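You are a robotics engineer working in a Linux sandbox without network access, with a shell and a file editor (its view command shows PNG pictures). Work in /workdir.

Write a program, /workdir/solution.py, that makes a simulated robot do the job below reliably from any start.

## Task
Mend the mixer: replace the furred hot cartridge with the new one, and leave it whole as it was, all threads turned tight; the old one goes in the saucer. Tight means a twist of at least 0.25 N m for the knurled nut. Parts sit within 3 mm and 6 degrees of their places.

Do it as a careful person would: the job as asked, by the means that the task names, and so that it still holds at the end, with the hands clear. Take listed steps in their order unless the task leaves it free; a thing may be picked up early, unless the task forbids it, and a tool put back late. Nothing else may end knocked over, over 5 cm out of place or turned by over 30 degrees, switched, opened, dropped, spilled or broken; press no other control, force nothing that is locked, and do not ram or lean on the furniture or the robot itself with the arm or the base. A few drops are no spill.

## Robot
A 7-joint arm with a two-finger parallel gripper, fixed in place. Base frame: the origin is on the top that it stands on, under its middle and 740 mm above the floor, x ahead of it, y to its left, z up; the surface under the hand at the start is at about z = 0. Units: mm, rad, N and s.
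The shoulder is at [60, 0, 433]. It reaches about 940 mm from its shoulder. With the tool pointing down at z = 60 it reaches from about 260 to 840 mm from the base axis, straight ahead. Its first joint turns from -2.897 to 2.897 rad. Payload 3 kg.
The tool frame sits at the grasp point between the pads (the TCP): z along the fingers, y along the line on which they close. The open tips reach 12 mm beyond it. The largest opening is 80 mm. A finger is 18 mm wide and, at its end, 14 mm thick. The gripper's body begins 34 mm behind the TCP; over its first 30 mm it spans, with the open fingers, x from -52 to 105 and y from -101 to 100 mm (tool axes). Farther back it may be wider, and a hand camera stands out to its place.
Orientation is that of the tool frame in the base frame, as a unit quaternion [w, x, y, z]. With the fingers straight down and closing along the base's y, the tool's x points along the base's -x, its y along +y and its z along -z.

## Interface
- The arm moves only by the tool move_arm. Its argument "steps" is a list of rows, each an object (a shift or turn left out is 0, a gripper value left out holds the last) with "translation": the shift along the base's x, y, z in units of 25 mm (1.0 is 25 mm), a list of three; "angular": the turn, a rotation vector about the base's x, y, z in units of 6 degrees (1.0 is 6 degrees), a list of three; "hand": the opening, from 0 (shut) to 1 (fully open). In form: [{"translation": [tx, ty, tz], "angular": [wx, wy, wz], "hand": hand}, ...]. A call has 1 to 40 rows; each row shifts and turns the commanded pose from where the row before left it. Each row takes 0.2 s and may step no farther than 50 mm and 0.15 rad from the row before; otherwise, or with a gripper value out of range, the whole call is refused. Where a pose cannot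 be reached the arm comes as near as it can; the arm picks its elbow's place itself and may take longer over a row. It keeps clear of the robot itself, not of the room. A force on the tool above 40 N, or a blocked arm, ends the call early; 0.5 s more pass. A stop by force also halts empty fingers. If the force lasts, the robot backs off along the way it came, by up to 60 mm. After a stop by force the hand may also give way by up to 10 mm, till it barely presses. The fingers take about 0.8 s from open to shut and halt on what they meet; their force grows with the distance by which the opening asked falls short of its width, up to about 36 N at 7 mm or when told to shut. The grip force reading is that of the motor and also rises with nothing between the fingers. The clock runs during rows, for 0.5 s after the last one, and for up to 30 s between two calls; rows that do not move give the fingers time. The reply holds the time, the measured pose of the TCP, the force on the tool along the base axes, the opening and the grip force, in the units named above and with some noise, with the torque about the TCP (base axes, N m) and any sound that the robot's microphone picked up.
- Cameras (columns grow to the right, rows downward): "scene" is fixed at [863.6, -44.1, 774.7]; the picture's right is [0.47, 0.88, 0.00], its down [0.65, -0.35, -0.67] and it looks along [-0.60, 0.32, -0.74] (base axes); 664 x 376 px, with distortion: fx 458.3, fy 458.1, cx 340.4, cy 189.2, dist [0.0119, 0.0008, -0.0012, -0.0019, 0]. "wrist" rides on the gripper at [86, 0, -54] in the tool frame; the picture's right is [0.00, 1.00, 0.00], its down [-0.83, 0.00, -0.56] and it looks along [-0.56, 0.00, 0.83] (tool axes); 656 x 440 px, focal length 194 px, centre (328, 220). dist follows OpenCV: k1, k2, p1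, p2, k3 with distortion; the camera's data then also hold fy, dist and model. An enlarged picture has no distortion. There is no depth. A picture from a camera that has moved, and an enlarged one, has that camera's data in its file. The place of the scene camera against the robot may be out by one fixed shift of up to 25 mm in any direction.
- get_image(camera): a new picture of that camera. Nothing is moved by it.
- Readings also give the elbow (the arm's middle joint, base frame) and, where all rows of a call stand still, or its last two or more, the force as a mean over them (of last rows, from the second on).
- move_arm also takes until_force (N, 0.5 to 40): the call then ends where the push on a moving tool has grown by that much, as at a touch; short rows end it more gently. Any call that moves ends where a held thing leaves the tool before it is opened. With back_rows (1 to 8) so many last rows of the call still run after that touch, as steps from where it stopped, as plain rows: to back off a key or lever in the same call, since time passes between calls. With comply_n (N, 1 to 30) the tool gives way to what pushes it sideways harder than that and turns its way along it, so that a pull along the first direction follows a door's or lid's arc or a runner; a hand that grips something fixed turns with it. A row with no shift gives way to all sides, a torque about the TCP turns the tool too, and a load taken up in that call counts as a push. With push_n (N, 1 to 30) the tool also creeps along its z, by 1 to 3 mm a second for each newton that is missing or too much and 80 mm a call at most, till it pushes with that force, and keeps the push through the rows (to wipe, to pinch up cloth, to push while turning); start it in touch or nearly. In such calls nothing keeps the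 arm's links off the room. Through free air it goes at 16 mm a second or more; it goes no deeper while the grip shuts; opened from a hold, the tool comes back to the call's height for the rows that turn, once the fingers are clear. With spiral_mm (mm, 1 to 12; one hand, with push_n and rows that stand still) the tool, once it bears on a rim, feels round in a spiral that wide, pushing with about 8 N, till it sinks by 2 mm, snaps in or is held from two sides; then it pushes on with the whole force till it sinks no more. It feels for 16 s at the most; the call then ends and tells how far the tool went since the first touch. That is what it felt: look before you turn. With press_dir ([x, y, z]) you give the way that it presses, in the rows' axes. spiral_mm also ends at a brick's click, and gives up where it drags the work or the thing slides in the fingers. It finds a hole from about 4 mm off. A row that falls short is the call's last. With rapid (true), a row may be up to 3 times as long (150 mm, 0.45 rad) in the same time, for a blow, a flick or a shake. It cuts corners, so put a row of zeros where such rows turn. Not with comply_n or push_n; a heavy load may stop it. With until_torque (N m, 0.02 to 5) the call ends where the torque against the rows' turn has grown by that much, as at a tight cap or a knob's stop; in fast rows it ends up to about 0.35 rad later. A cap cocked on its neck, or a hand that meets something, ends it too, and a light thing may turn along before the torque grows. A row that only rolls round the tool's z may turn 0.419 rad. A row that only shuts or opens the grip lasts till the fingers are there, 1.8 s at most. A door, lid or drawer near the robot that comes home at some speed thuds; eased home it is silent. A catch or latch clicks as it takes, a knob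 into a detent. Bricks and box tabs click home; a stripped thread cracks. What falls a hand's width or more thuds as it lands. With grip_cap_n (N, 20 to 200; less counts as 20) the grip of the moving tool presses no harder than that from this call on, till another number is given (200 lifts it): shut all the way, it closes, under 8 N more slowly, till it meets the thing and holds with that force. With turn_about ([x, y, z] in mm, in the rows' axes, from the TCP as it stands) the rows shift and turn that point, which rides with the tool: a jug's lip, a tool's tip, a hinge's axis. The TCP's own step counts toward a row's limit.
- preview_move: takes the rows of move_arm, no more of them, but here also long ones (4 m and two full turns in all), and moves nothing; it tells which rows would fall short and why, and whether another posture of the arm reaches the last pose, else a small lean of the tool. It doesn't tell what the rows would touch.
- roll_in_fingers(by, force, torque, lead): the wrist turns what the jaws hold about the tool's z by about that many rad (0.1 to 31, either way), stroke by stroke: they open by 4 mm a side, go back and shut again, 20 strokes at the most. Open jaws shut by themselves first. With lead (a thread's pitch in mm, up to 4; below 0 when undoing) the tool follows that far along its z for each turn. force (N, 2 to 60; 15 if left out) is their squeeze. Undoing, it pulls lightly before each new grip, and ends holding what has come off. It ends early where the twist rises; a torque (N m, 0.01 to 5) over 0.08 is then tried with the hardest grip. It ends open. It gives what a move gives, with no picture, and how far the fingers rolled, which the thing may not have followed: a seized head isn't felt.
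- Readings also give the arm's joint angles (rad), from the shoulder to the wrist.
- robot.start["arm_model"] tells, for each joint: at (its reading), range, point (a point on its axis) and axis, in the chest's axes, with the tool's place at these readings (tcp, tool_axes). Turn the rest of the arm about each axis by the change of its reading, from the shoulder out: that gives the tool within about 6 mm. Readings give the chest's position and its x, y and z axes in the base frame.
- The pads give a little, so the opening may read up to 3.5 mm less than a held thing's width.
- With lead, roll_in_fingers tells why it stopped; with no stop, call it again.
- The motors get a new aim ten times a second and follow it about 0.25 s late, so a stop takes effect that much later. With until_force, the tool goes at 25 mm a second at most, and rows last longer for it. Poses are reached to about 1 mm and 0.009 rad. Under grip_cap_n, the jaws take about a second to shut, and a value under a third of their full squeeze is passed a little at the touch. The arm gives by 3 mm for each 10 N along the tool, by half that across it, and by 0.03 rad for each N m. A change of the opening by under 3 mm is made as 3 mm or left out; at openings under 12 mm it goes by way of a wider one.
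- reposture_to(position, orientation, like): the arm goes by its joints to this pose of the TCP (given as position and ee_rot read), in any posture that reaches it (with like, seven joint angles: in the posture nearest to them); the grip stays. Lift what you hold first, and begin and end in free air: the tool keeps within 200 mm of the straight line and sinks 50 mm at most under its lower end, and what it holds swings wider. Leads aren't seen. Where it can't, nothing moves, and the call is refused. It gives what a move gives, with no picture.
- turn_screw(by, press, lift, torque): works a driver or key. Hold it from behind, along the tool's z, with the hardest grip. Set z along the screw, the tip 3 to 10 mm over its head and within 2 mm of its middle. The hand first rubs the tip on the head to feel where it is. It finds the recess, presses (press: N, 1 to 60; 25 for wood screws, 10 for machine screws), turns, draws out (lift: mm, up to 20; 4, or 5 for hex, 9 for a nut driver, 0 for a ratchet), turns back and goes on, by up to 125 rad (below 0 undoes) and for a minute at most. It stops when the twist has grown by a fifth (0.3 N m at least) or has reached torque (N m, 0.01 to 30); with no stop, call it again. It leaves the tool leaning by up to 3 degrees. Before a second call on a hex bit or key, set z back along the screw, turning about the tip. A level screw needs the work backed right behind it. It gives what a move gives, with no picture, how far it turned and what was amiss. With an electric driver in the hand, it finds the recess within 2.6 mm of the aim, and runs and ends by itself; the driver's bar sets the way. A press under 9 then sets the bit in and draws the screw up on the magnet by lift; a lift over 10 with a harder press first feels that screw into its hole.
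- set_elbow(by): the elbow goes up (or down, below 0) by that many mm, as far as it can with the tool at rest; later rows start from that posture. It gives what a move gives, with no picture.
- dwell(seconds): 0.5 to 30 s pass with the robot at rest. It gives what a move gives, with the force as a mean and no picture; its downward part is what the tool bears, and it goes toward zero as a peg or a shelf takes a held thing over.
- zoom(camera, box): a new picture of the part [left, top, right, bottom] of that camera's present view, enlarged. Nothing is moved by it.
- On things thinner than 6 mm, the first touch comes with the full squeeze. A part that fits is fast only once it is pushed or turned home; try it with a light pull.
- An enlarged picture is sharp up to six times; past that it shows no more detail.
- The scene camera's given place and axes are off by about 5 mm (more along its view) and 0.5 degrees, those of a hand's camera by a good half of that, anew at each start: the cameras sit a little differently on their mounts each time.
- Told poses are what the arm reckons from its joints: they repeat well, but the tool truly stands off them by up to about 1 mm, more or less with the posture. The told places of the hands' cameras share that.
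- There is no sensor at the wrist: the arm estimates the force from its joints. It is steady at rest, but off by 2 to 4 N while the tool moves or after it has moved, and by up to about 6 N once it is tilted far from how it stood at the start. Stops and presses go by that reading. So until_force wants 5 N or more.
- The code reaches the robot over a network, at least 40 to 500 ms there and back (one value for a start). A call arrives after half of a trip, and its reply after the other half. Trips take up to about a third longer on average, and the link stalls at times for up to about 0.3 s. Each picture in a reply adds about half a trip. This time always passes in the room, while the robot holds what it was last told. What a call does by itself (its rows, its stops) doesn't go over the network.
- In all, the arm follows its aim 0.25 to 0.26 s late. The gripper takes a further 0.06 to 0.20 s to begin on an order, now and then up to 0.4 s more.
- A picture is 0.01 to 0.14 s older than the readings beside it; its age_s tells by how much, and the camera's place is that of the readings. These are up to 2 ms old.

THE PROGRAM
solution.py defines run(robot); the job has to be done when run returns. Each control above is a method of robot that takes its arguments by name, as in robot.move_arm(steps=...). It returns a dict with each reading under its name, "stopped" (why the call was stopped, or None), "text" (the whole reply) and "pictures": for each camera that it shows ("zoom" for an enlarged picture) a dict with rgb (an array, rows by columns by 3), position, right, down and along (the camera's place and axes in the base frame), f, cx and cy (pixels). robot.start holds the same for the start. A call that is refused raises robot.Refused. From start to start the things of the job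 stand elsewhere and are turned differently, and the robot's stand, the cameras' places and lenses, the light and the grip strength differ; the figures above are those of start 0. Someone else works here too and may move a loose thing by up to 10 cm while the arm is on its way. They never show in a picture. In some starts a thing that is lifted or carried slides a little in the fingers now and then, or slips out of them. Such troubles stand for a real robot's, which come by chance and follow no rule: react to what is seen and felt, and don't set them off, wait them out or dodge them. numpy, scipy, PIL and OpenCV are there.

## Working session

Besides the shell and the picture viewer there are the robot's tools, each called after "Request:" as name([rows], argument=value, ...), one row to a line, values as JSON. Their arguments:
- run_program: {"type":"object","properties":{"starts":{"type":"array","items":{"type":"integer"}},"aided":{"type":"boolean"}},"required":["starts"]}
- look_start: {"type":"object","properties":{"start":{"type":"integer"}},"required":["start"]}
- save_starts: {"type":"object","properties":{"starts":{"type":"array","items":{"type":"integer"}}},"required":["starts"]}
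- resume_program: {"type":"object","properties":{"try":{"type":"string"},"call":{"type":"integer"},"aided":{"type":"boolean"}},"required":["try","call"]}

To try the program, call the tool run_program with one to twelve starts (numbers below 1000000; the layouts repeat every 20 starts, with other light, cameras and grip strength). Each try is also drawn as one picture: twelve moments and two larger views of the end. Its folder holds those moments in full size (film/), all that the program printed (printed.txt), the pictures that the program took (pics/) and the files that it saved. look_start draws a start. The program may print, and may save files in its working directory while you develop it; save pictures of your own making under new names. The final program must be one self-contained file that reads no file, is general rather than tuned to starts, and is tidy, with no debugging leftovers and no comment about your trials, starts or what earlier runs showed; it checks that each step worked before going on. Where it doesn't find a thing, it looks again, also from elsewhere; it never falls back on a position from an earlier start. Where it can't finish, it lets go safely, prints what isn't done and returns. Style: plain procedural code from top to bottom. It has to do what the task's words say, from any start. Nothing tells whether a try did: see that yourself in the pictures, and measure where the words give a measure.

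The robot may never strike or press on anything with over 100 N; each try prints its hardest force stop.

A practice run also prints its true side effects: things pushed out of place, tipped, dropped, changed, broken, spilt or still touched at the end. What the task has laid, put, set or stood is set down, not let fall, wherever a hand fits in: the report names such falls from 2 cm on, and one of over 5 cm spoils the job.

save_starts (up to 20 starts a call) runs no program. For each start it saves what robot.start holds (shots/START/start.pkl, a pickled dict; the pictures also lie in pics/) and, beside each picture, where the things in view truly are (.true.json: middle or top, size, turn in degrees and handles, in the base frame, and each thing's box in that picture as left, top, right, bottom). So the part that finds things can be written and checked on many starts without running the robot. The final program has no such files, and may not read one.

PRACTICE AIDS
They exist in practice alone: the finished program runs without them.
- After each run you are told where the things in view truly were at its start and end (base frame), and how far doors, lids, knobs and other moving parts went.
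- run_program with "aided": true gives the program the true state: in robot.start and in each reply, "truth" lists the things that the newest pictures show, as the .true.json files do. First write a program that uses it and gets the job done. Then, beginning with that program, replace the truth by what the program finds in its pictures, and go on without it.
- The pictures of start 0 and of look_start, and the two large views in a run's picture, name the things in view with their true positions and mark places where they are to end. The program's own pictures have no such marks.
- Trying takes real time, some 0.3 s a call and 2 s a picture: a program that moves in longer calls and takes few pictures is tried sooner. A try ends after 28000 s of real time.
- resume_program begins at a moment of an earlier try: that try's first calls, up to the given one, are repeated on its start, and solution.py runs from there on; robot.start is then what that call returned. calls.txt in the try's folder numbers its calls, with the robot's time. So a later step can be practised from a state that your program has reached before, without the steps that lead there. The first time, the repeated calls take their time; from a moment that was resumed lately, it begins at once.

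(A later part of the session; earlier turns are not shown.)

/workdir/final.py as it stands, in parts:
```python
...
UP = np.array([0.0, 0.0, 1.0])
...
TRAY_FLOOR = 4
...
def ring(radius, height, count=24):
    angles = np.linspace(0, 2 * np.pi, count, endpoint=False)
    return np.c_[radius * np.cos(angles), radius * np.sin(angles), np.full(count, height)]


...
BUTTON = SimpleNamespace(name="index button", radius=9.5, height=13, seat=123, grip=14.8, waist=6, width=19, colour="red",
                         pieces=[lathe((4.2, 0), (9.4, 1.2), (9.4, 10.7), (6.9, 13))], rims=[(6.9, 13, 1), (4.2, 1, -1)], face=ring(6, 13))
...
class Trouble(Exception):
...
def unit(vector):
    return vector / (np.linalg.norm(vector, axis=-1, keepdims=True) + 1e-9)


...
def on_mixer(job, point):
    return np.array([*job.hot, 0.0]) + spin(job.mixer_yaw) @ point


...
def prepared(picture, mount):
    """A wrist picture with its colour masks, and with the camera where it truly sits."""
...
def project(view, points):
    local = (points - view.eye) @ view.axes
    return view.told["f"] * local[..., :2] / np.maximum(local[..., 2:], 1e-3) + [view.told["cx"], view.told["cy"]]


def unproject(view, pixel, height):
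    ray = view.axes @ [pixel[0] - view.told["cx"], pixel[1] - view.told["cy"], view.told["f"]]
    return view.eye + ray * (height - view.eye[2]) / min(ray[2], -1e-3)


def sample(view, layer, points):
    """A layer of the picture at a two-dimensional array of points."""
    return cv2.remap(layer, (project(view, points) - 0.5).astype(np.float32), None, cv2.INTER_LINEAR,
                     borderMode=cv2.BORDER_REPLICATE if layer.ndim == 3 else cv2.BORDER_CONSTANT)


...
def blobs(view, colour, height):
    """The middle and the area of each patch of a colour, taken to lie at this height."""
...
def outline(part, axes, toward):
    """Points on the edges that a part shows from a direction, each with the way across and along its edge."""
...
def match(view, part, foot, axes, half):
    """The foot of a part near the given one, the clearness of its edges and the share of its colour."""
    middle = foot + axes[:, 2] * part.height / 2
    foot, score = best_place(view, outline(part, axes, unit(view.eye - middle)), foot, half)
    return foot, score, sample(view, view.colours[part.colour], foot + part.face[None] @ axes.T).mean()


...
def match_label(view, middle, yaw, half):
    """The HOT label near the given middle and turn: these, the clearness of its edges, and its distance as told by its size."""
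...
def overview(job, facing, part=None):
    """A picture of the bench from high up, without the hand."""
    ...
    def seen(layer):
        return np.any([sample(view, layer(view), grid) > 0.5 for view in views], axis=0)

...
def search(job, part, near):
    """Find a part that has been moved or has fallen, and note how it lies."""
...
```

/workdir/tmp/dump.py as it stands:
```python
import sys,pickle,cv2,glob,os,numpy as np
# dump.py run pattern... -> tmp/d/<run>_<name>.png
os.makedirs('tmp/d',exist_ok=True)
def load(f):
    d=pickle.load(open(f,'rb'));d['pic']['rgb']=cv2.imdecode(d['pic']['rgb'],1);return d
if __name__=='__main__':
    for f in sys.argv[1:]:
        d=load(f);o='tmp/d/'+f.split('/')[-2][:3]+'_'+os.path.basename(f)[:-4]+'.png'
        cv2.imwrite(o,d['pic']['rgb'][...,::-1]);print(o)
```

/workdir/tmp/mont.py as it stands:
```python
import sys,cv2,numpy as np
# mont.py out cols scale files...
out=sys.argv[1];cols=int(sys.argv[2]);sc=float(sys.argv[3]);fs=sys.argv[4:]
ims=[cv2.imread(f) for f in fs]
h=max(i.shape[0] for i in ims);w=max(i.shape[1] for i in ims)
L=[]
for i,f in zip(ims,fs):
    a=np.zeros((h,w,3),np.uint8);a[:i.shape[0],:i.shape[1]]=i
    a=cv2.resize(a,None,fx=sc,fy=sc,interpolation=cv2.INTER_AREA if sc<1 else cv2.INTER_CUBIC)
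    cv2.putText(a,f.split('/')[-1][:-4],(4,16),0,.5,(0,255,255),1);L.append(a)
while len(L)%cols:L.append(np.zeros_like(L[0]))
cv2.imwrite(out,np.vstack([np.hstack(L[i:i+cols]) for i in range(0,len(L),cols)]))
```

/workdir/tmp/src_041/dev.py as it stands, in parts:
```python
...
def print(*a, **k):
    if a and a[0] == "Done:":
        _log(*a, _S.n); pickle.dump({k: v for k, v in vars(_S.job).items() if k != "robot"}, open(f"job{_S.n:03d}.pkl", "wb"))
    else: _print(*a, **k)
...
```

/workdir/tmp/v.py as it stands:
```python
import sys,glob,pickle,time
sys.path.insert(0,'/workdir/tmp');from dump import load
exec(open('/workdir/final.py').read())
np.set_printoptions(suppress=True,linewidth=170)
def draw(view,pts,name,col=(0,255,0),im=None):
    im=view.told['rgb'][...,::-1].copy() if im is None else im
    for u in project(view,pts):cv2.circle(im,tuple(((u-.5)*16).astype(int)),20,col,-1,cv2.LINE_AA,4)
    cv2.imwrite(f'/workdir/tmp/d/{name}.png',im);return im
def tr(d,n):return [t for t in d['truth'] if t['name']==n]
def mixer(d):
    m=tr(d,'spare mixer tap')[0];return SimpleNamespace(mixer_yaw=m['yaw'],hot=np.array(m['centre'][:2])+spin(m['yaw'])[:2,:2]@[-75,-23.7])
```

View /workdir/runs/048_start255/film/11_549s.png

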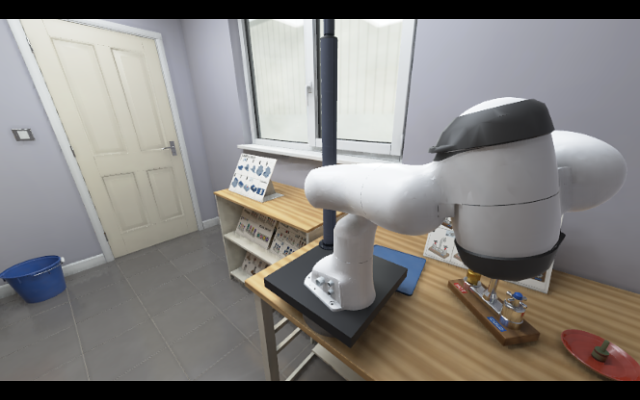

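```bash
cd /workdir; ls runs/048_start256 | head -60 | tr '\n' ' '; python tmp/dump.py runs/048_start256/d0{07,22,23,34,35}* 2>/dev/null; grep -v "^    #" runs/048_start256/log.txt | cut -c1-150 | head -30
```

```text
calls.txt d004_overview.pkl d007_track_mixer.pkl d010_overview.pkl d013_overview.pkl d016_overview.pkl d019_track_mixer.pkl d022_calibrate.pkl d023_calibrate.pkl d025_calibrate.pkl d026_calibrate.pkl d028_calibrate.pkl d029_calibrate.pkl d031_calibrate.pkl d032_calibrate.pkl d035_track_mixer.pkl d038_calibrate.pkl d039_calibrate.pkl d041_calibrate.pkl d042_calibrate.pkl d044_calibrate.pkl d045_calibrate.pkl d048_track_mixer.pkl d051_calibrate.pkl d052_calibrate.pkl d054_calibrate.pkl d055_calibrate.pkl d057_calibrate.pkl d058_calibrate.pkl d060_calibrate.pkl d061_calibrate.pkl d064_track_mixer.pkl d067_calibrate.pkl d068_calibrate.pkl d070_calibrate.pkl d071_calibrate.pkl d073_calibrate.pkl d074_calibrate.pkl d077_track_mixer.pkl d080_calibrate.pkl d081_calibrate.pkl d083_calibrate.pkl d084_calibrate.pkl d086_calibrate.pkl d087_calibrate.pkl d089_calibrate.pkl d090_calibrate.pkl d093_track_mixer.pkl d096_track_mixer.pkl d099_calibrate.pkl d100_calibrate.pkl d102_calibrate.pkl d103_calibrate.pkl d105_calibrate.pkl d106_calibrate.pkl film film.png job016.pkl log.txt maps.npz tmp/d/048_d007_track_mixer.png
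tmp/d/048_d022_calibrate.png
tmp/d/048_d023_calibrate.png
9 track True 0.73 hot err [-1.8  0.5] yaw 23.3/23.0
13   match saucer [804.9 222.4   0. ] yaw -0 up 1.0 (0.64, 0.81)
17   match saucer [816.5 222.5   0. ] yaw -0 up 1.0 (0.64, 0.95)
20 survey ['saucer [804.9 222.4   0. ] yaw -0 up 1.0', 'new cartridge [284.1 253.2   4. ] yaw 48 up 1.0 true [289.0, 251.0, 34.0] yaw 12.0 tilt 0']
20 Done: find the things 16
26 track True 0.75 hot err [-1.1  0.7] yaw 23.3/23.0
39   match index button None true [510.0, 169.0, 129.0] yaw 23.0 tilt 0 (0.33, 1.0)
39   match index button [507.  169.3 123. ] yaw -0 up 1.0 true [510.0, 169.0, 129.0] yaw 23.0 tilt 0 (0.33, 1.0)
39   match index button None true [510.0, 169.0, 129.0] yaw 23.0 tilt 0 (0.32, 1.0)
39   match index button None true [510.0, 169.0, 129.0] yaw 23.0 tilt 0 (0.33, 1.0)
39 mount False [0. 0. 0. 0. 0. 0.] label [  0. -41.  35.] hot err [-1.1  0.7] yaw 23.3/23.0
39   match index button None true [510.0, 169.0, 129.0] yaw 23.0 tilt 0 (0.33, 1.0)
39   match index button [507.1 169.4 123. ] yaw -0 up 1.0 true [510.0, 169.0, 129.0] yaw 23.0 tilt 0 (0.33, 1.0)
39   match index button None true [510.0, 169.0, 129.0] yaw 23.0 tilt 0 (0.31, 1.0)
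39   match index button None true [510.0, 169.0, 129.0] yaw 23.0 tilt 0 (0.33, 1.0)
39 mount False [0. 0. 0. 0. 0. 0.] label [  0. -41.  35.] hot err [-1.1  0.7] yaw 23.3/23.0
44 track True 0.74 hot err [0.  0.7] yaw 23.0/23.0
53   match index button None true [510.0, 169.0, 129.0] yaw 23.0 tilt 0 (0.33, 1.0)
53   match index button [507.1 169.4 123. ] yaw -0 up 1.0 true [510.0, 169.0, 129.0] yaw 23.0 tilt 0 (0.33, 1.0)
53   match index button None true [510.0, 169.0, 129.0] yaw 23.0 tilt 0 (0.32, 1.0)
53   match index button None true [510.0, 169.0, 129.0] yaw 23.0 tilt 0 (0.33, 1.0)
53   match index button None true [510.0, 169.0, 129.0] yaw 23.0 tilt 0 (0.29, 1.0)
53   match index button None true [510.0, 169.0, 129.0] yaw 23.0 tilt 0 (0.32, 1.0)
53   match index button None true [510.0, 169.0, 129.0] yaw 23.0 tilt 0 (0.31, 1.0)
53 mount False [0. 0. 0. 0. 0. 0.] label [  0. -41.  35.] hot err [0.  0.7] yaw 23.0/23.0
53   match index button None true [510.0, 169.0, 129.0] yaw 23.0 tilt 0 (0.33, 1.0)
53   match index button [507.1 169.4 123. ] yaw -0 up 1.0 true [510.0, 169.0, 129.0] yaw 23.0 tilt 0 (0.33, 1.0)
53   match index button None true [510.0, 169.0, 129.0] yaw 23.0 tilt 0 (0.32, 1.0)
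53   match index button None true [510.0, 169.0, 129.0] yaw 23.0 tilt 0 (0.33, 1.0)
53   match index button None true [510.0, 169.0, 129.0] yaw 23.0 tilt 0 (0.31, 0.96)
```

```bash
cd /workdir; cat > tmp/t20.py <<'E'
exec(open('/workdir/tmp/v.py').read())
for f in sorted(glob.glob('/workdir/runs/048_start260/d*overview.pkl')):
    d=load(f);v=prepared(d['pic'],d['mount'])
    t=tr(d,'new cartridge')
    if not t:print(f[-20:],'not in truth');continue
    c=np.array(t[0]['centre']);u=project(v,c-15*UP);print(f[-20:],c,u.round())
    x,y=u.astype(int);tn=v.tones[y-6:y+7:2,x-6:x+7:2]
    print((tn[...,0]-tn[...,1]).round(2));print((tn[...,1]-tn[...,2]).round(2))
    print([(p.round(),round(a),sample(v, v.colours["blue"] + 0.7 * v.colours["wood"], p * [1, 1, 0] + ring(50, TRAY_FLOOR)[None]).mean().round(2)) for p,a in blobs(v,'brass',30)])
E
python tmp/t20.py
```

```text
60/d004_overview.pkl [113. 259.  34.] [ 509. -124.]
[[-0.04 -0.04 -0.05 -0.05 -0.04 -0.04 -0.05]
 [-0.04 -0.04 -0.04 -0.04 -0.04 -0.04 -0.05]
 [-0.04 -0.04 -0.04 -0.04 -0.04 -0.05 -0.06]
 [-0.04 -0.04 -0.04 -0.04 -0.04 -0.05 -0.05]
 [-0.05 -0.05 -0.04 -0.03 -0.03 -0.04 -0.04]
 [-0.05 -0.05 -0.04 -0.03 -0.04 -0.04 -0.04]
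 [-0.05 -0.04 -0.04 -0.04 -0.05 -0.05 -0.05]]
[[-0.09 -0.08 -0.09 -0.09 -0.08 -0.08 -0.08]
 [-0.08 -0.08 -0.09 -0.09 -0.09 -0.08 -0.08]
 [-0.07 -0.08 -0.08 -0.08 -0.09 -0.08 -0.07]
 [-0.07 -0.07 -0.08 -0.08 -0.09 -0.08 -0.07]
 [-0.08 -0.07 -0.08 -0.09 -0.09 -0.09 -0.07]
 [-0.08 -0.07 -0.08 -0.09 -0.1  -0.1  -0.09]
 [-0.08 -0.07 -0.07 -0.09 -0.1  -0.09 -0.08]]
[(array([ 190., -635.,   30.]), 39, np.float32(0.08)), (array([ 193., -612.,   30.]), 16, np.float32(0.06)), (array([ 198., -633.,   30.]), 22, np.float32(0.07)), (array([ 199., -623.,   30.]), 32, np.float32(0.03)), (array([ 215., -611.,   30.]), 12, np.float32(0.14)), (array([ 217., -637.,   30.]), 15, np.float32(0.19)), (array([ 220., -663.,   30.]), 39, np.float32(0.12)), (array([ 224., -637.,   30.]), 140, np.float32(0.17)), (array([ 222., -610.,   30.]), 24, np.float32(0.08)), (array([ 224., -622.,   30.]), 24, np.float32(0.15)), (array([ 229., -668.,   30.]), 16, np.float32(0.16)), (array([ 236., -632.,   30.]), 16, np.float32(0.02)), (array([ 249., -684.,   30.]), 65, np.float32(0.02)), (array([ 265., -610.,   30.]), 29, np.float32(0.11)), (array([ 260., -689.,   30.]), 43, np.float32(0.08)), (array([ 260., -667.,   30.]), 14, np.float32(0.02)), (array([ 260., -705.,   30.]), 18, np.float32(0.05)), (array([ 265., -675.,   30.]), 15, np.float32(0.13)), (array([ 267., -637.,   30.]), 51, np.float32(0.08)), (array([ 268., -720.,   30.]), 15, np.float32(0.03)), (array([ 273., -719.,   30.]), 15, np.float32(0.01)), (array([ 277., -700.,   30.]), 51, np.float32(0.08)), (array([ 284., -641.,   30.]), 35, np.float32(0.07)), (array([ 281., -727.,   30.]), 16, np.float32(0.02)), (array([ 289., -738.,   30.]), 58, np.float32(0.0)), (array([ 305., -626.,   30.]), 110, np.float32(0.13)), (array([ 305., -714.,   30.]), 131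, np.float32(0.06)), (array([ 306., -701.,   30.]), 122, np.float32(0.07)), (array([ 303., -681.,   30.]), 51, np.float32(0.05)), (array([ 305., -658.,   30.]), 34, np.float32(0.1)), (array([ 313., -610.,   30.]), 43, np.float32(0.11)), (array([ 297., -760.,   30.]), 34, np.float32(0.05)), (array([ 301., -741.,   30.]), 135, np.float32(0.03)), (array([ 305., -760.,   30.]), 18, np.float32(0.04)), (array([ 316., -636.,   30.]), 53, np.float32(0.17)), (array([ 313., -734.,   30.]), 23, np.float32(0.13)), (array([ 329., -626.,   30.]), 116, np.float32(0.08)), (array([ 320., -706.,   30.]), 28, np.float32(0.07)), (array([ 332., -644.,   30.]), 52, np.float32(0.09)), (array([ 338., -701.,   30.]), 25, np.float32(0.03)), (array([ 352., -610.,   30.]), 50, np.float32(0.07)), (array([ 348., -596.,   30.]), 25, np.float32(0.07)), (array([ 339., -721.,   30.]), 25, np.float32(0.03)), (array([ 353., -642.,   30.]), 133, np.float32(0.18)), (array([ 340., -785.,   30.]), 31, np.float32(0.0)), (array([ 356., -660.,   30.]), 26, np.float32(0.13)), (array([ 369., -635.,   30.]), 140, np.float32(0.12)), (array([ 364., -622.,   30.]), 42, np.float32(0.07)), (array([ 349., -804.,   30.]), 21, np.float32(0.0)), (array([ 356., -741.,   30.]), 21, np.float32(0.01)), (array([ 372., -610.,   30.]), 65, np.float32(0.1)), (array([ 370., -690.,   30.]), 22, np.float32(0.04)), (array([ 370., -679.,   30.]), 22, np.float32(0.09)), (array([ 392., -609.,   30.]), 58, np.float32(0.05)), (array([ 400., -636.,   30.]), 264, np.float32(0.12)), (array([ 395., -765.,   30.]), 216, np.float32(0.01)), (array([ 384., -808.,   30.]), 30, np.float32(0.01)), (array([ 402., -671.,   30.]), 31, np.float32(0.04)), (array([ 399., -660.,   30.]), 30, np.float32(0.03)), (array([ 409., -610.,   30.]), 37, np.float32(0.06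)), (array([ 414., -624.,   30.]), 56, np.float32(0.03)), (array([ 403., -803.,   30.]), 129, np.float32(0.0)), (array([ 426., -610.,   30.]), 59, np.float32(0.03)), (array([ 409., -860.,   30.]), 53, np.float32(0.0)), (array([ 426., -664.,   30.]), 73, np.float32(0.12)), (array([ 432., -653.,   30.]), 101, np.float32(0.08)), (array([ 430., -630.,   30.]), 86, np.float32(0.05)), (array([ 413., -851.,   30.]), 34, np.float32(0.0)), (array([ 426., -717.,   30.]), 27, np.float32(0.03)), (array([ 435., -717.,   30.]), 83, np.float32(0.08)), (array([ 443., -610.,   30.]), 76, np.float32(0.05)), (array([ 439., -745.,   30.]), 28, np.float32(0.03)), (array([ 444., -704.,   30.]), 93, np.float32(0.07)), (array([ 439., -775.,   30.]), 36, np.float32(0.08)), (array([ 446., -729.,   30.]), 58, np.float32(0.07)), (array([ 451., -673.,   30.]), 51, np.float32(0.14)), (array([ 455., -635.,   30.]), 43, np.float32(0.13)), (array([ 455., -623.,   30.]), 36, np.float32(0.08)), (array([ 456., -609.,   30.]), 29, np.float32(0.07)), (array([ 451., -768.,   30.]), 127, np.float32(0.05)), (array([ 463., -628.,   30.]), 67, np.float32(0.14)), (array([ 466., -607.,   30.]), 52, np.float32(0.04)), (array([ 449., -825.,   30.]), 45, np.float32(0.05)), (array([ 461., -667.,   30.]), 30, np.float32(0.05)), (array([ 478., -778.,   30.]), 562, np.float32(0.06)), (array([ 467., -685.,   30.]), 53, np.float32(0.06)), (array([ 477., -605.,   30.]), 31, np.float32(0.09)), (array([ 455., -865.,   30.]), 31, np.float32(0.04)), (array([ 460., -829.,   30.]), 55, np.float32(0.04)), (array([ 473., -724.,   30.]), 95, np.float32(0.06)), (array([ 474., -799.,   30.]), 275, np.float32(0.01)), (array([ 466., -874.,   30.]), 40, np.float32(0.06)), (array([ 470., -865.,   30.]), 57, np.float32(0.06)), (array([ 478.,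 -835.,   30.]), 298, np.float32(0.05)), (array([ 483., -722.,   30.]), 65, np.float32(0.0)), (array([ 483., -676.,   30.]), 40, np.float32(0.02)), (array([ 495., -590.,   30.]), 49, np.float32(0.06)), (array([ 465., -947.,   30.]), 41, np.float32(0.0)), (array([ 471., -920.,   30.]), 92, np.float32(0.02)), (array([ 488., -868.,   30.]), 138, np.float32(0.07)), (array([ 513., -610.,   30.]), 52, np.float32(0.08)), (array([ 496., -842.,   30.]), 114, np.float32(0.04)), (array([ 498., -794.,   30.]), 44, np.float32(0.05)), (array([ 514., -664.,   30.]), 105, np.float32(0.1)), (array([ 501., -921.,   30.]), 173, np.float32(0.03)), (array([ 503., -820.,   30.]), 98, np.float32(0.09)), (array([ 497., -891.,   30.]), 36, np.float32(0.04)), (array([ 514., -764.,   30.]), 45, np.float32(0.03)), (array([ 516., -712.,   30.]), 45, np.float32(0.1)), (array([ 534., -633.,   30.]), 139, np.float32(0.19)), (array([ 519., -852.,   30.]), 47, np.float32(0.09)), (array([ 517., -885.,   30.]), 66, np.float32(0.06)), (array([ 547., -608.,   30.]), 67, np.float32(0.16)), (array([ 518., -962.,   30.]), 107, np.float32(0.04)), (array([ 524., -922.,   30.]), 156, np.float32(0.02)), (array([ 566., -636.,   30.]), 132, np.float32(0.27)), (array([ 533., -964.,   30.]), 51, np.float32(0.06)), (array([911., 353.,  30.]), 1195, np.float32(0.13)), (array([889., 298.,  30.]), 630, np.float32(0.11)), (array([952., 363.,  30.]), 85, np.float32(0.17)), (array([965., 351.,  30.]), 197, np.float32(0.04))]
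60/d010_overview.pkl [113. 259.  34.] [479. -49.]
[[-0.04 -0.05 -0.04 -0.05 -0.05 -0.04 -0.04]
 [-0.04 -0.05 -0.04 -0.04 -0.05 -0.05 -0.05]
 [-0.05 -0.05 -0.05 -0.05 -0.06 -0.06 -0.07]
 [-0.06 -0.05 -0.05 -0.05 -0.06 -0.06 -0.07]
 [-0.06 -0.06 -0.05 -0.05 -0.05 -0.06 -0.07]
 [-0.05 -0.05 -0.05 -0.06 -0.06 -0.06 -0.06]
 [-0.06 -0.06 -0.05 -0.05 -0.06 -0.06 -0.06]]
[[-0.05 -0.04 -0.05 -0.04 -0.04 -0.04 -0.04]
 [-0.06 -0.05 -0.06 -0.06 -0.05 -0.05 -0.04]
 [-0.05 -0.04 -0.05 -0.05 -0.05 -0.05 -0.04]
 [-0.05 -0.04 -0.04 -0.05 -0.05 -0.05 -0.04]
 [-0.05 -0.05 -0.05 -0.05 -0.06 -0.05 -0.04]
 [-0.05 -0.05 -0.05 -0.05 -0.05 -0.05 -0.05]
 [-0.04 -0.04 -0.05 -0.05 -0.04 -0.04 -0.05]]
[(array([ 364., -568.,   30.]), 43, np.float32(0.08)), (array([ 369., -584.,   30.]), 30, np.float32(0.04)), (array([ 381., -592.,   30.]), 26, np.float32(0.08)), (array([ 390., -567.,   30.]), 48, np.float32(0.12)), (array([ 395., -598.,   30.]), 66, np.float32(0.11)), (array([ 400., -591.,   30.]), 25, np.float32(0.09)), (array([ 407., -607.,   30.]), 47, np.float32(0.14)), (array([ 418., -597.,   30.]), 136, np.float32(0.1)), (array([ 422., -620.,   30.]), 17, np.float32(0.05)), (array([ 433., -620.,   30.]), 14, np.float32(0.11)), (array([ 436., -604.,   30.]), 57, np.float32(0.13)), (array([ 452., -638.,   30.]), 48, np.float32(0.06)), (array([ 455., -593.,   30.]), 27, np.float32(0.08)), (array([ 460., -610.,   30.]), 35, np.float32(0.11)), (array([ 466., -602.,   30.]), 20, np.float32(0.16)), (array([ 461., -580.,   30.]), 20, np.float32(0.13)), (array([ 502., -596.,   30.]), 37, np.float32(0.09)), (array([ 524., -672.,   30.]), 34, np.float32(0.12)), (array([ 511., -593.,   30.]), 29, np.float32(0.12)), (array([ 514., -578.,   30.]), 49, np.float32(0.11)), (array([ 536., -603.,   30.]), 42, np.float32(0.26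)), (array([ 556., -593.,   30.]), 40, np.float32(0.2)), (array([ 585., -605.,   30.]), 25, np.float32(0.29)), (array([885., 304.,  30.]), 636, np.float32(0.08)), (array([902., 354.,  30.]), 511, np.float32(0.13)), (array([962., 343.,  30.]), 290, np.float32(0.02))]
60/d013_overview.pkl [113. 259.  34.] [389.  60.]
[[-0.24 -0.23 -0.19 -0.13 -0.08 -0.15 -0.23]
 [-0.23 -0.12 -0.02 -0.01  0.01 -0.   -0.13]
 [-0.15  0.02  0.03  0.03  0.04  0.05 -0.02]
 [-0.01  0.05  0.05  0.07  0.12  0.04  0.01]
 [ 0.07  0.08  0.09  0.17  0.13  0.04 -0.  ]
 [ 0.07  0.09  0.11  0.14  0.11  0.07 -0.04]
 [ 0.07  0.11  0.12  0.11  0.1   0.04 -0.12]]
[[-0.3  -0.28 -0.17 -0.01  0.02 -0.1  -0.25]
 [-0.27 -0.1   0.15  0.29  0.33  0.23 -0.08]
 [-0.15  0.26  0.37  0.44  0.47  0.49  0.18]
 [ 0.15  0.41  0.47  0.53  0.75  0.48  0.28]
 [ 0.38  0.5   0.54  0.83  0.72  0.43  0.2 ]
 [ 0.42  0.51  0.56  0.62  0.54  0.39  0.04]
 [ 0.35  0.48  0.58  0.53  0.46  0.24 -0.13]]
[(array([116., 262.,  30.]), 77, np.float32(0.85)), (array([889., 299.,  30.]), 410, np.float32(0.05)), (array([944., 313.,  30.]), 134, np.float32(0.09)), (array([924., 331.,  30.]), 134, np.float32(0.15)), (array([907., 352.,  30.]), 174, np.float32(0.11)), (array([966., 317.,  30.]), 179, np.float32(0.07))]
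60/d016_overview.pkl [113. 259.  34.] [303.  73.]
[[-0.24 -0.19 -0.15 -0.17 -0.22 -0.26 -0.27]
 [-0.15 -0.    0.05  0.02 -0.04 -0.21 -0.29]
 [-0.02  0.1   0.09  0.07  0.03 -0.05 -0.22]
 [ 0.04  0.1   0.1   0.08  0.04 -0.01 -0.16]
 [ 0.04  0.08  0.08  0.11  0.07  0.03 -0.12]
 [ 0.03  0.11  0.11  0.12  0.08  0.04 -0.13]
 [-0.07  0.1   0.12  0.13  0.11  0.05 -0.15]]
[[-0.25 -0.21 -0.15 -0.15 -0.23 -0.27 -0.3 ]
 [-0.17  0.13  0.29  0.28  0.11 -0.19 -0.28]
 [ 0.04  0.42  0.56  0.52  0.37  0.09 -0.24]
 [ 0.22  0.53  0.57  0.57  0.46  0.27 -0.16]
 [ 0.25  0.49  0.46  0.63  0.51  0.34 -0.1 ]
 [ 0.13  0.53  0.58  0.67  0.53  0.36 -0.09]
 [-0.04  0.35  0.51  0.57  0.5   0.25 -0.19]]
[(array([113., 264.,  30.]), 74, np.float32(1.0))]
60/d019_overview.pkl [113. 259.  34.] [292.  71.]
[[-0.25 -0.23 -0.2  -0.2  -0.24 -0.25 -0.27]
 [-0.22 -0.1   0.    0.   -0.05 -0.17 -0.25]
 [-0.16  0.04  0.11  0.09  0.05 -0.   -0.17]
 [-0.08  0.09  0.12  0.12  0.07  0.04 -0.06]
 [-0.05  0.09  0.1   0.16  0.11  0.05  0.01]
 [-0.08  0.07  0.11  0.16  0.12  0.07  0.03]
 [-0.14  0.06  0.12  0.14  0.12  0.09  0.04]]
[[-0.28 -0.27 -0.25 -0.25 -0.26 -0.29 -0.3 ]
 [-0.27 -0.11  0.11  0.16  0.04 -0.2  -0.27]
 [-0.18  0.2   0.48  0.5   0.39  0.15 -0.21]
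 [-0.05  0.41  0.63  0.63  0.54  0.36 -0.01]
 [-0.01  0.41  0.52  0.76  0.58  0.46  0.18]
 [-0.07  0.41  0.54  0.67  0.57  0.48  0.23]
 [-0.17  0.24  0.5   0.55  0.58  0.46  0.13]]
[(array([112., 264.,  30.]), 111, np.float32(1.0))]
60/d022_overview.pkl [113. 259.  34.] [ 547. -299.]
[[0.66 0.59 0.51 0.47 0.43 0.36 0.29]
 [0.56 0.56 0.53 0.51 0.46 0.36 0.21]
 [0.59 0.58 0.55 0.51 0.41 0.3  0.19]
 [0.6  0.58 0.49 0.38 0.34 0.32 0.25]
 [0.58 0.49 0.38 0.32 0.3  0.28 0.22]
 [0.58 0.49 0.39 0.31 0.24 0.19 0.17]
 [0.54 0.44 0.31 0.19 0.14 0.14 0.15]]
[[ 0.09  0.05  0.02  0.   -0.01 -0.01 -0.04]
 [ 0.05  0.02  0.02  0.01 -0.   -0.01 -0.04]
 [ 0.04  0.01  0.01 -0.   -0.02 -0.03 -0.04]
 [ 0.06  0.02 -0.01 -0.02 -0.02 -0.01  0.03]
 [ 0.03 -0.01 -0.03 -0.03 -0.    0.06  0.16]
 [ 0.02 -0.01  0.01  0.05  0.11  0.19  0.24]
 [ 0.06  0.08  0.12  0.2   0.23  0.26  0.26]]
[(array([ -44., -757.,   30.]), 16, np.float32(0.03)), (array([ -37., -759.,   30.]), 36, np.float32(0.05)), (array([ -20., -742.,   30.]), 16, np.float32(0.1)), (array([ -26., -810.,   30.]), 55, np.float32(0.04)), (array([  -5., -781.,   30.]), 60, np.float32(0.12)), (array([  47., -695.,   30.]), 23, np.float32(0.17)), (array([  23., -748.,   30.]), 172, np.float32(0.18)), (array([  -6., -808.,   30.]), 34, np.float32(0.11)), (array([   5., -790.,   30.]), 44, np.float32(0.04)), (array([   8., -810.,   30.]), 20, np.float32(0.09)), (array([  22., -781.,   30.]), 20, np.float32(0.05)), (array([  95., -673.,   30.]), 21, np.float32(0.07)), (array([  91., -696.,   30.]), 27, np.float32(0.22)), (array([  24., -824.,   30.]), 28, np.float32(0.09)), (array([ 115., -673.,   30.]), 39, np.float32(0.15)), (array([ 113., -697.,   30.]), 75, np.float32(0.2)), (array([  42., -822.,   30.]), 29, np.float32(0.01)), (array([ 129.,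 -673.,   30.]), 47, np.float32(0.12)), (array([ 131., -696.,   30.]), 49, np.float32(0.12)), (array([ 150., -673.,   30.]), 37, np.float32(0.1)), (array([  59., -856.,   30.]), 26, np.float32(0.09)), (array([ 175., -673.,   30.]), 27, np.float32(0.09)), (array([ 170., -692.,   30.]), 34, np.float32(0.17)), (array([  57., -891.,   30.]), 41, np.float32(0.11)), (array([ 202., -673.,   30.]), 87, np.float32(0.1)), (array([ 196., -692.,   30.]), 51, np.float32(0.08)), (array([ 142., -789.,   30.]), 52, np.float32(0.14)), (array([ 180., -722.,   30.]), 30, np.float32(0.18)), (array([ 117., -889.,   30.]), 72, np.float32(0.05)), (array([ 169., -789.,   30.]), 40, np.float32(0.17)), (array([ 219., -724.,   30.]), 74, np.float32(0.05)), (array([ 237., -689.,   30.]), 41, np.float32(0.04)), (array([ 259., -692.,   30.]), 131, np.float32(0.14)), (array([ 142., -904.,   30.]), 62, np.float32(0.09)), (array([ 270., -672.,   30.]), 35, np.float32(0.1)), (array([915., 358.,  30.]), 2001, np.float32(0.12)), (array([ 163., -878.,   30.]), 107, np.float32(0.13)), (array([ 252., -748.,   30.]), 363, np.float32(0.07)), (array([ 214., -809.,   30.]), 111, np.float32(0.03)), (array([ 240., -761.,   30.]), 55, np.float32(0.04)), (array([ 261., -733.,   30.]), 37, np.float32(0.04)), (array([877., 314.,  30.]), 88, np.float32(0.04)), (array([889., 296.,  30.]), 653, np.float32(0.06)), (array([ 230., -828.,   30.]), 139, np.float32(0.12)), (array([ 263., -773.,   30.]), 50, np.float32(0.05)), (array([ 307., -694.,   30.]), 40, np.float32(0.17)), (array([ 246., -810.,   30.]), 111, np.float32(0.01)), (array([ 174., -947.,   30.]), 51, np.float32(0.06)), (array([887., 275.,  30.]), 96, np.float32(0.03)), (array([ 183., -942.,   30.]), 73, np.float32(0.15)), (array([ 211., -896.,   30.]), 94, np.float32(0.05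)), (array([ 228., -875.,   30.]), 106, np.float32(0.04)), (array([ 281., -770.,   30.]), 52, np.float32(0.0)), (array([ 339., -696.,   30.]), 259, np.float32(0.05)), (array([ 357., -673.,   30.]), 240, np.float32(0.07)), (array([953., 379.,  30.]), 43, np.float32(0.15)), (array([ 260., -826.,   30.]), 128, np.float32(0.04)), (array([ 238., -907.,   30.]), 476, np.float32(0.09)), (array([918., 278.,  30.]), 194, np.float32(0.06)), (array([ 286., -836.,   30.]), 254, np.float32(0.05)), (array([ 333., -725.,   30.]), 55, np.float32(0.09)), (array([ 221., -942.,   30.]), 171, np.float32(0.09)), (array([ 259., -879.,   30.]), 57, np.float32(0.03)), (array([ 205., -988.,   30.]), 47, np.float32(0.05)), (array([ 280., -882.,   30.]), 254, np.float32(0.02)), (array([ 398., -672.,   30.]), 84, np.float32(0.05)), (array([ 253., -940.,   30.]), 184, np.float32(0.06)), (array([ 335., -778.,   30.]), 60, np.float32(0.07)), (array([ 387., -695.,   30.]), 73, np.float32(0.2)), (array([  225., -1056.,    30.]), 887, np.float32(0.06)), (array([ 384., -722.,   30.]), 50, np.float32(0.05)), (array([  203., -1069.,    30.]), 312, np.float32(0.04)), (array([  265., -1003.,    30.]), 1114, np.float32(0.04)), (array([  239., -1014.,    30.]), 105, np.float32(0.01)), (array([ 287., -958.,   30.]), 558, np.float32(0.02)), (array([ 419., -727.,   30.]), 68, np.float32(0.11)), (array([ 426., -709.,   30.]), 108, np.float32(0.13)), (array([  243., -1064.,    30.]), 524, np.float32(0.01)), (array([ 376., -818.,   30.]), 181, np.float32(0.0)), (array([ 415., -768.,   30.]), 71, np.float32(0.03)), (array([ 354., -875.,   30.]), 100, np.float32(0.0)), (array([ 484., -671.,   30.]), 74, np.float32(0.13)), (array([ 459., -754.,   30.]), 108, np.float32(0.14)), (array([  295., -1047.,    30.]), 62, np.float32(0.01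)), (array([ 449., -843.,   30.]), 253, np.float32(0.0)), (array([ 479., -829.,   30.]), 142, np.float32(0.11)), (array([  398., -1035.,    30.]), 95, np.float32(0.02)), (array([  430., -1029.,    30.]), 101, np.float32(0.03))]
```

```bash
cd /workdir; python tmp/dump.py runs/048_start256/d0{04,22,38}* >/dev/null; for f in tmp/d/048_d004_overview.png tmp/d/048_d022_calibrate.png tmp/d/048_d038_calibrate.png; do cp $f ${f/048/a256}; done; python tmp/dump.py runs/048_start257/d0{04,22,38}* ; python tmp/mont.py tmp/m.png 3 0.6 tmp/d/a256_d004_overview.png tmp/d/a256_d022_calibrate.png tmp/d/a256_d038_calibrate.png tmp/d/048_d004_overview.png tmp/d/048_d022_calibrate.png tmp/d/048_d038_calibrate.png
```

```text
tmp/d/048_d004_overview.png
tmp/d/048_d022_track_mixer.png
tmp/d/048_d038_track_mixer.png
```

View /workdir/tmp/m.png

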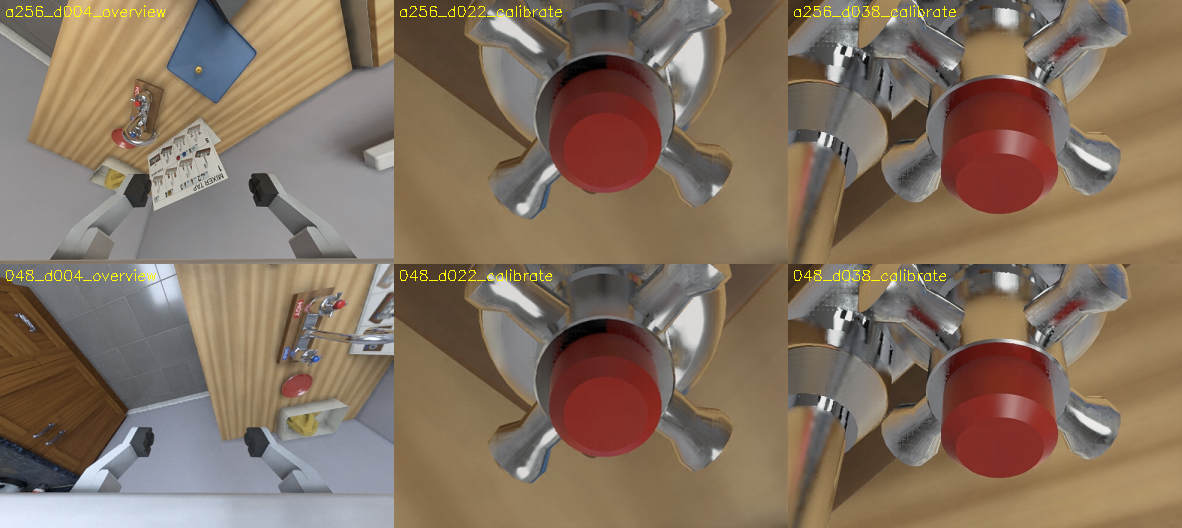

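```bash
cd /workdir; cat > tmp/scores.py <<'E'
import glob,re,sys,numpy as np,collections
S=collections.defaultdict(list);N=[];T=[];P=collections.defaultdict(list)
for run in sorted(sum([glob.glob(f'runs/{p}_start*') for p in sys.argv[1:]],[])):
    cal=True
    for l in open(run+'/log.txt'):
        if 'Done: locate' in l:cal=False
        m=re.search(r'match (index button|cross head|shroud|knurled nut|old cartridge|new cartridge|saucer) (None|\[[^]]*\]).*\(([\d.]+), ([\d.]+)\)',l)
        if m:
            z=None if m.group(2)=='None' else float(m.group(2)[1:-1].split()[2])
            if z is None:
                if not cal:N.append((run[5:],l.strip()[:130]))
            else:S[m.group(1),'cal' if cal else 'valve' if z>50 else 'bench'].append((float(m.group(3)),float(m.group(4)),run[-3:]))
        m=re.search(r'track (True|False) ([\d.]+)',l)
        if m:T.append((m.group(1),float(m.group(2)),run[-3:]))
        m=re.search(r'pose ([\d.]+) .*\] (index button|cross head|shroud|knurled nut|old cartridge|new cartridge)',l)
        if m:P[m.group(2)].append(float(m.group(1)))
for k,v in sorted(S.items()):
    a=np.array([x[:2] for x in v]);print(k,len(v),'score',np.percentile(a[:,0],[0,5,50,100]).round(2),min(v)[2],'share',np.percentile(a[:,1],[0,5,50]).round(2),min(v,key=lambda x:x[1])[2])
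print('track',np.percentile([t[1] for t in T if t[0]=='True'],[0,1,5,50]),[t for t in T if t[0]=='False'])
for k,v in P.items():print(k,sorted(v))
for n in N:print(re.sub(' +',' ',n[0]+' '+n[1]))
E
python tmp/scores.py 035 036 041 048
```

```text
('cross head', 'bench') 90 score [0.46 0.48 0.52 0.58] 211 share [0.84 0.89 0.96] 228
('cross head', 'valve') 43 score [0.47 0.5  0.54 0.6 ] 211 share [0.86 0.91 1.  ] 201
('index button', 'bench') 43 score [0.62 0.63 0.66 0.7 ] 250 share [1. 1. 1.] 200
('index button', 'cal') 1015 score [0.33 0.46 0.64 0.72] 206 share [1. 1. 1.] 200
('index button', 'valve') 42 score [0.57 0.63 0.66 0.72] 201 share [1. 1. 1.] 200
('knurled nut', 'bench') 43 score [0.6  0.65 0.68 0.72] 206 share [0.83 0.96 1.  ] 223
('knurled nut', 'valve') 42 score [0.56 0.58 0.61 0.63] 249 share [0.99 1.   1.  ] 223
('new cartridge', 'bench') 46 score [0.49 0.64 0.71 0.77] 259 share [0.5  0.78 0.79] 215
('new cartridge', 'valve') 43 score [0.55 0.56 0.58 0.61] 254 share [0.98 1.   1.  ] 216
('old cartridge', 'bench') 1 score [0.64 0.64 0.64 0.64] 255 share [1. 1. 1.] 255
('old cartridge', 'valve') 1 score [0.55 0.55 0.55 0.55] 243 share [0.88 0.88 0.88] 243
('saucer', 'bench') 58 score [0.48 0.5  0.57 0.63] 214 share [0.83 0.84 0.88] 212
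('saucer', 'cal') 138 score [0.47 0.54 0.64 0.72] 210 share [0.51 0.64 0.92] 228
('shroud', 'bench') 42 score [0.43 0.51 0.56 0.59] 206 share [0.92 0.96 1.  ] 228
('shroud', 'valve') 42 score [0.56 0.56 0.6  0.66] 254 share [0.85 0.87 0.88] 219
track [0.47 0.63 0.66 0.73] [('False', 0.05, '209')]
new cartridge [0.81, 0.83, 0.84, 0.85, 0.87, 0.89, 0.89, 0.9, 0.91, 0.92, 0.92, 0.92]
index button [0.73, 0.81, 0.84]
knurled nut [0.75, 0.77, 0.79, 0.79, 0.86, 0.91, 0.92]
cross head [0.75, 0.75, 0.75, 0.76, 0.77]
old cartridge [0.41, 0.63, 0.64, 0.77, 0.78, 0.83]
shroud [0.7]
035_start200 343 match new cartridge None true [113.0, 259.0, 34.0] yaw 0.0 tilt 0 (0.22, 0.0)
035_start209 323 match new cartridge None true [144.0, 251.0, 34.0] yaw 5.0 tilt 0 (0.08, 0.0)
036_start205 593 match index button None true [540.0, 90.0, 7.0] yaw 9.0 tilt 0 (0.09, 0.0)
036_start214 370 match knurled nut None (0.07, 0.0)
041_start240 330 match new cartridge None true [113.0, 259.0, 34.0] yaw 0.0 tilt 0 (0.26, 0.0)
041_start242 346 match old cartridge None true [389.0, 139.0, 12.0] yaw -148.0 tilt 90 (0.39, 0.0)
041_start249 339 match new cartridge None true [144.0, 251.0, 34.0] yaw 5.0 tilt 0 (0.14, 0.0)
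041_start251 389 match knurled nut None true [509.0, -413.0, 12.0] yaw -47.0 tilt 0 (0.08, 0.0)
048_start263 566 match cross head None true [519.0, 122.0, 12.0] yaw 7.0 tilt 0 (0.08, 0.0)
```

```bash
cd /workdir; cat > tmp/t21.py <<'E'
exec(open('/workdir/tmp/v.py').read())
for n in (22,38):
    d=load(f'/workdir/runs/048_start256/d0{n}_calibrate.pkl');v=prepared(d['pic'],d['mount'])
    foot,s,sh=match(v,BUTTON,np.array([*d['hot'],BUTTON.seat]),np.eye(3),12)
    print(foot,s,v.told['f'],np.linalg.norm(foot-v.eye))
    e=outline(BUTTON,np.eye(3),unit(v.eye-foot-6*UP));draw(v,e[0]+foot,f'o{n}')
    for dz in range(-12,13,3):
        f2=v.eye+(foot-v.eye)*(1+dz/np.linalg.norm(foot-v.eye));print(dz,round(match(v,BUTTON,f2,np.eye(3),2)[1],2),end='; ')
    print()
for n in (23,39):
    d=load(f'/workdir/runs/048_start256/d0{n}_calibrate.pkl');v=prepared(d['pic'],d['mount'])
    j=SimpleNamespace(hot=d['hot'],mixer_yaw=d['yaw']);l=match_label(v,on_mixer(j,d['label']),d['yaw'],12);print(l,np.linalg.norm(l.middle-v.eye))
E
python tmp/t21.py; python tmp/mont.py tmp/m.png 2 0.8 tmp/d/o22.png tmp/d/o38.png; grep -h "mount True" runs/0{35,36,41,48}_start*/log.txt | sed -E 's/.*mount True \[([^]]*)\].*/\1/' | python -c "
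import sys,numpy as np
a=np.array([[float(x) for x in l.split()] for l in sys.stdin]);print(a.std(0).round(2),a.min(0),a.max(0))"
```

```text
[506.95524264 166.10862834 123.        ] 0.3308704 1724.3 195.853548022543
-12 0.67; -9 0.57; -6 0.38; -3 0.37; 0 0.34; 3 0.31; 6 0.28; 9 0.28; 12 0.28; 
[509.93290541 178.57095539 123.        ] 0.2961285 1117.8 134.9067161406584
-12 0.47; -9 0.4; -6 0.34; -3 0.32; 0 0.3; 3 0.3; 6 0.3; 9 0.31; 12 0.31; 
namespace(middle=array([525.58081137, 127.40642827,  35.        ]), yaw=np.float64(23.300000000000004), score=np.float32(0.7405184), distance=np.float64(260.225581604404)) 270.6346048685802
namespace(middle=array([524.41772543, 131.16814702,  35.        ]), yaw=np.float64(23.300000000000004), score=np.float32(0.75702524), distance=np.float64(184.51178939704107)) 195.21347318206946
[1.95 1.73 3.1  0.16 0.16 0.09] [-2.7  -4.25 -7.19 -0.58 -0.61 -0.22] [4.27 3.53 6.76 0.23 0.39 0.27]
```

View /workdir/tmp/m.png

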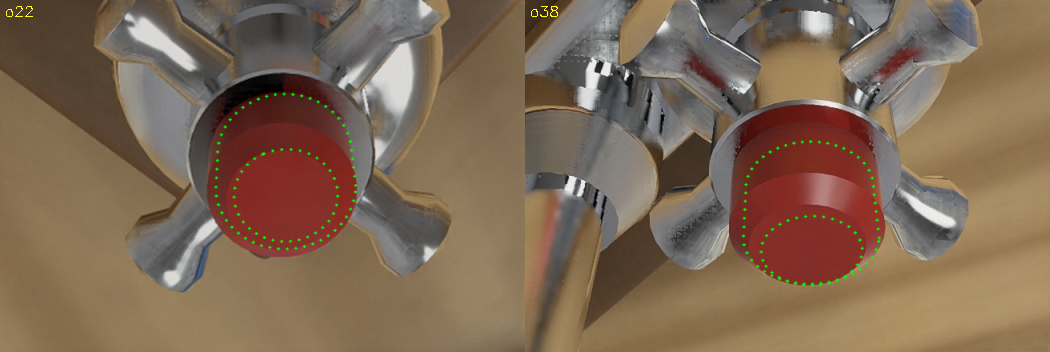

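```bash
cd /workdir; cat > tmp/t22.py <<'E'
exec(open('/workdir/tmp/v.py').read())
rows=[];seen=set()
for run in sorted(glob.glob('/workdir/runs/0[2-4]*_start*'))[::-1]:
    st=run.split('start')[1]
    if st in seen:continue
    best=None
    for f in sorted(glob.glob(run+'/d0[0-2]*overview.pkl')):
        d=load(f)
        if not d['truth']:continue
        t=tr(d,'new cartridge')
        if not t or not tr(d,'spare mixer tap'):continue
        v=prepared(d['pic'],np.zeros(6));c=np.array(t[0]['centre']);u=project(v,c-10*UP)
        if not(12<u[0]<640 and 12<u[1]<265):continue
        w=v.tones[...,0]-v.tones[...,1];y=v.tones[...,1]-v.tones[...,2]
        x0,y0=u.astype(int);yy=y[y0-10:y0+11,x0-10:x0+11];ww=w[y0-10:y0+11,x0-10:x0+11]
        px=np.linalg.norm(np.cross(unproject(v,u+(1,0),30)-unproject(v,u,30),unproject(v,u+(0,1),30)-unproject(v,u,30)))
        k=int(200/px);o=np.argsort(-yy.ravel())[:k]
        m=mixer(d);pts=np.array([on_mixer(m,(a,b,0)) for a in range(-40,200,10) for b in(-85,-100,-115)])[None]
        tw=sample(v,v.tones,pts)[0];ok=sample(v,v.colours['wood'],pts)[0]>0
        wood=np.median(v.tones[:272][v.colours['wood'][:272]>0],0)
        ring_=np.median(sample(v,v.tones,c*[1,1,0]+ring(40,4)[None])[0],0)
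        fin=np.median(np.vstack([v.tones[365:385,175:195].reshape(-1,3),v.tones[365:385,461:481].reshape(-1,3)]),0)
        r=[int(st),yy.ravel()[o].min(),np.median(ww.ravel()[o]),wood[0]-wood[1],wood[1]-wood[2],wood[1],ring_[0]-ring_[1],ring_[1]-ring_[2],fin[0]-fin[1],fin[1]-fin[2],np.median(tw[:,0]-tw[:,1]),np.median(tw[:,1]-tw[:,2])]
        if best is None or r[1]>best[1]:best=r
    if best:rows.append(best);seen.add(st)
a=np.array(rows);np.save('/workdir/tmp/col.npy',a)
print(len(a),'cols: brassY200 brassW woodW woodY woodG trayW trayY finW finY nearW nearY')
print(a[:,1:].mean(0).round(3));print(a[:,1:].std(0).round(3));print(a[:,1:].min(0).round(2));print(a[:,1:].max(0).round(2))
print(np.corrcoef(a[:,1:].T)[[0,1,6]].round(2))
print(a[np.argsort(a[:,1])][[0,1,2,3,4,5,-3,-2,-1]].round(2))
E
python tmp/t22.py
```

```text
67 cols: brassY200 brassW woodW woodY woodG trayW trayY finW finY nearW nearY
[ 0.561  0.197  0.162  0.267  5.013 -0.235 -0.269  0.    -0.015  0.163  0.267]
[0.043 0.035 0.031 0.027 0.097 0.036 0.027 0.033 0.032 0.04  0.048]
[ 0.48  0.12  0.1   0.22  4.78 -0.3  -0.34 -0.07 -0.09 -0.03 -0.03]
[ 0.68  0.32  0.25  0.33  5.2  -0.16 -0.22  0.06  0.05  0.27  0.36]
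[[ 1.    0.66  0.37  0.56 -0.29  0.1   0.31  0.11  0.19  0.28  0.36]
 [ 0.66  1.    0.8   0.5  -0.21  0.56  0.36  0.55  0.12  0.63  0.32]
 [ 0.31  0.36  0.63  0.89 -0.17  0.73  1.    0.54  0.65  0.67  0.69]]
[[260.     0.48   0.12   0.11   0.23   5.11  -0.28  -0.3   -0.06  -0.03   0.12   0.23]
 [ 37.     0.49   0.16   0.14   0.24   4.97  -0.25  -0.28  -0.03  -0.     0.15   0.26]
 [ 28.     0.5    0.19   0.15   0.23   5.07  -0.26  -0.3   -0.01  -0.09   0.15   0.23]
 [245.     0.5    0.15   0.14   0.26   5.04  -0.25  -0.28  -0.03  -0.01   0.16   0.27]
 [ 36.     0.51   0.19   0.17   0.23   5.03  -0.21  -0.29   0.04  -0.04   0.18   0.24]
 [258.     0.51   0.12   0.1    0.25   4.82  -0.27  -0.27  -0.03  -0.     0.1    0.22]
 [ 24.     0.63   0.32   0.25   0.3    4.9   -0.16  -0.24   0.05  -0.03   0.27   0.32]
 [213.     0.68   0.27   0.21   0.33   4.97  -0.21  -0.22   0.05   0.05   0.22   0.36]
 [ 21.     0.68   0.25   0.18   0.31   4.95  -0.25  -0.26  -0.02   0.     0.18   0.32]]
```

```bash
cd /workdir; ls shots | tr '\n' ' '; ls runs/048_start260/pics | head -5; du -sh runs; df -h . | tail -1
```

```text
0 1 10 104 11 12 124 13 14 144 15 16 17 18 19 2 27 3 30 33 35 38 4 41 44 47 5 50 53 6 61 64 7 70 73 8 81 84 9 93 000_scene.json
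000_scene.png
000_wrist.json
000_wrist.png
004_wrist.json
9.7G	runs
/dev/vda        252G   12G   70G  14% /
```

```bash
cd /workdir; cat > tmp/t23.py <<'E'
exec(open('/workdir/tmp/v.py').read())
a=np.load('/workdir/tmp/col.npy');R=[]
for r in a:
    f=sorted(glob.glob(f'/workdir/runs/0[2-4]*_start{int(r[0])}/pics/000_wrist.png'))[-1]
    t=np.log(cv2.GaussianBlur(cv2.imread(f)[...,::-1].astype(np.float32),(0,0),.8)+10)
    c=np.dstack([t[...,0]-t[...,1],t[...,1]-t[...,2]]).reshape(-1,2);g=t[...,1].ravel()
    m=np.array([.16,.27])
    for rad in (.15,.1,.07):
        k=(np.linalg.norm(c-m,axis=1)<rad)&(g>4.3);m=np.median(c[k],0)
    R.append([*m,k.mean()])
R=np.array(R);print(R.mean(0).round(3),R.std(0).round(3),R.min(0).round(2),R.max(0).round(2))
for n,i,j in (('brassY',1,1),('brassW',2,0),('woodW',3,0),('woodY',4,1),('trayW',6,0),('trayY',7,1),('finW',8,0),('finY',9,1)):
    print(n,a[:,i].std().round(3),(a[:,i]-R[:,j]).std().round(3),np.ptp(a[:,i]).round(2),np.ptp(a[:,i]-R[:,j]).round(2))
E
python tmp/t23.py
```

```text
[0.164 0.27  0.27 ] [0.03  0.026 0.039] [0.11 0.22 0.16] [0.25 0.34 0.37]
brassY 0.043 0.036 0.2 0.15
brassW 0.035 0.022 0.2 0.09
woodW 0.031 0.004 0.15 0.02
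woodY 0.027 0.005 0.12 0.03
trayW 0.036 0.015 0.14 0.07
trayY 0.027 0.012 0.12 0.05
finW 0.033 0.018 0.13 0.08
finY 0.032 0.024 0.14 0.12
```

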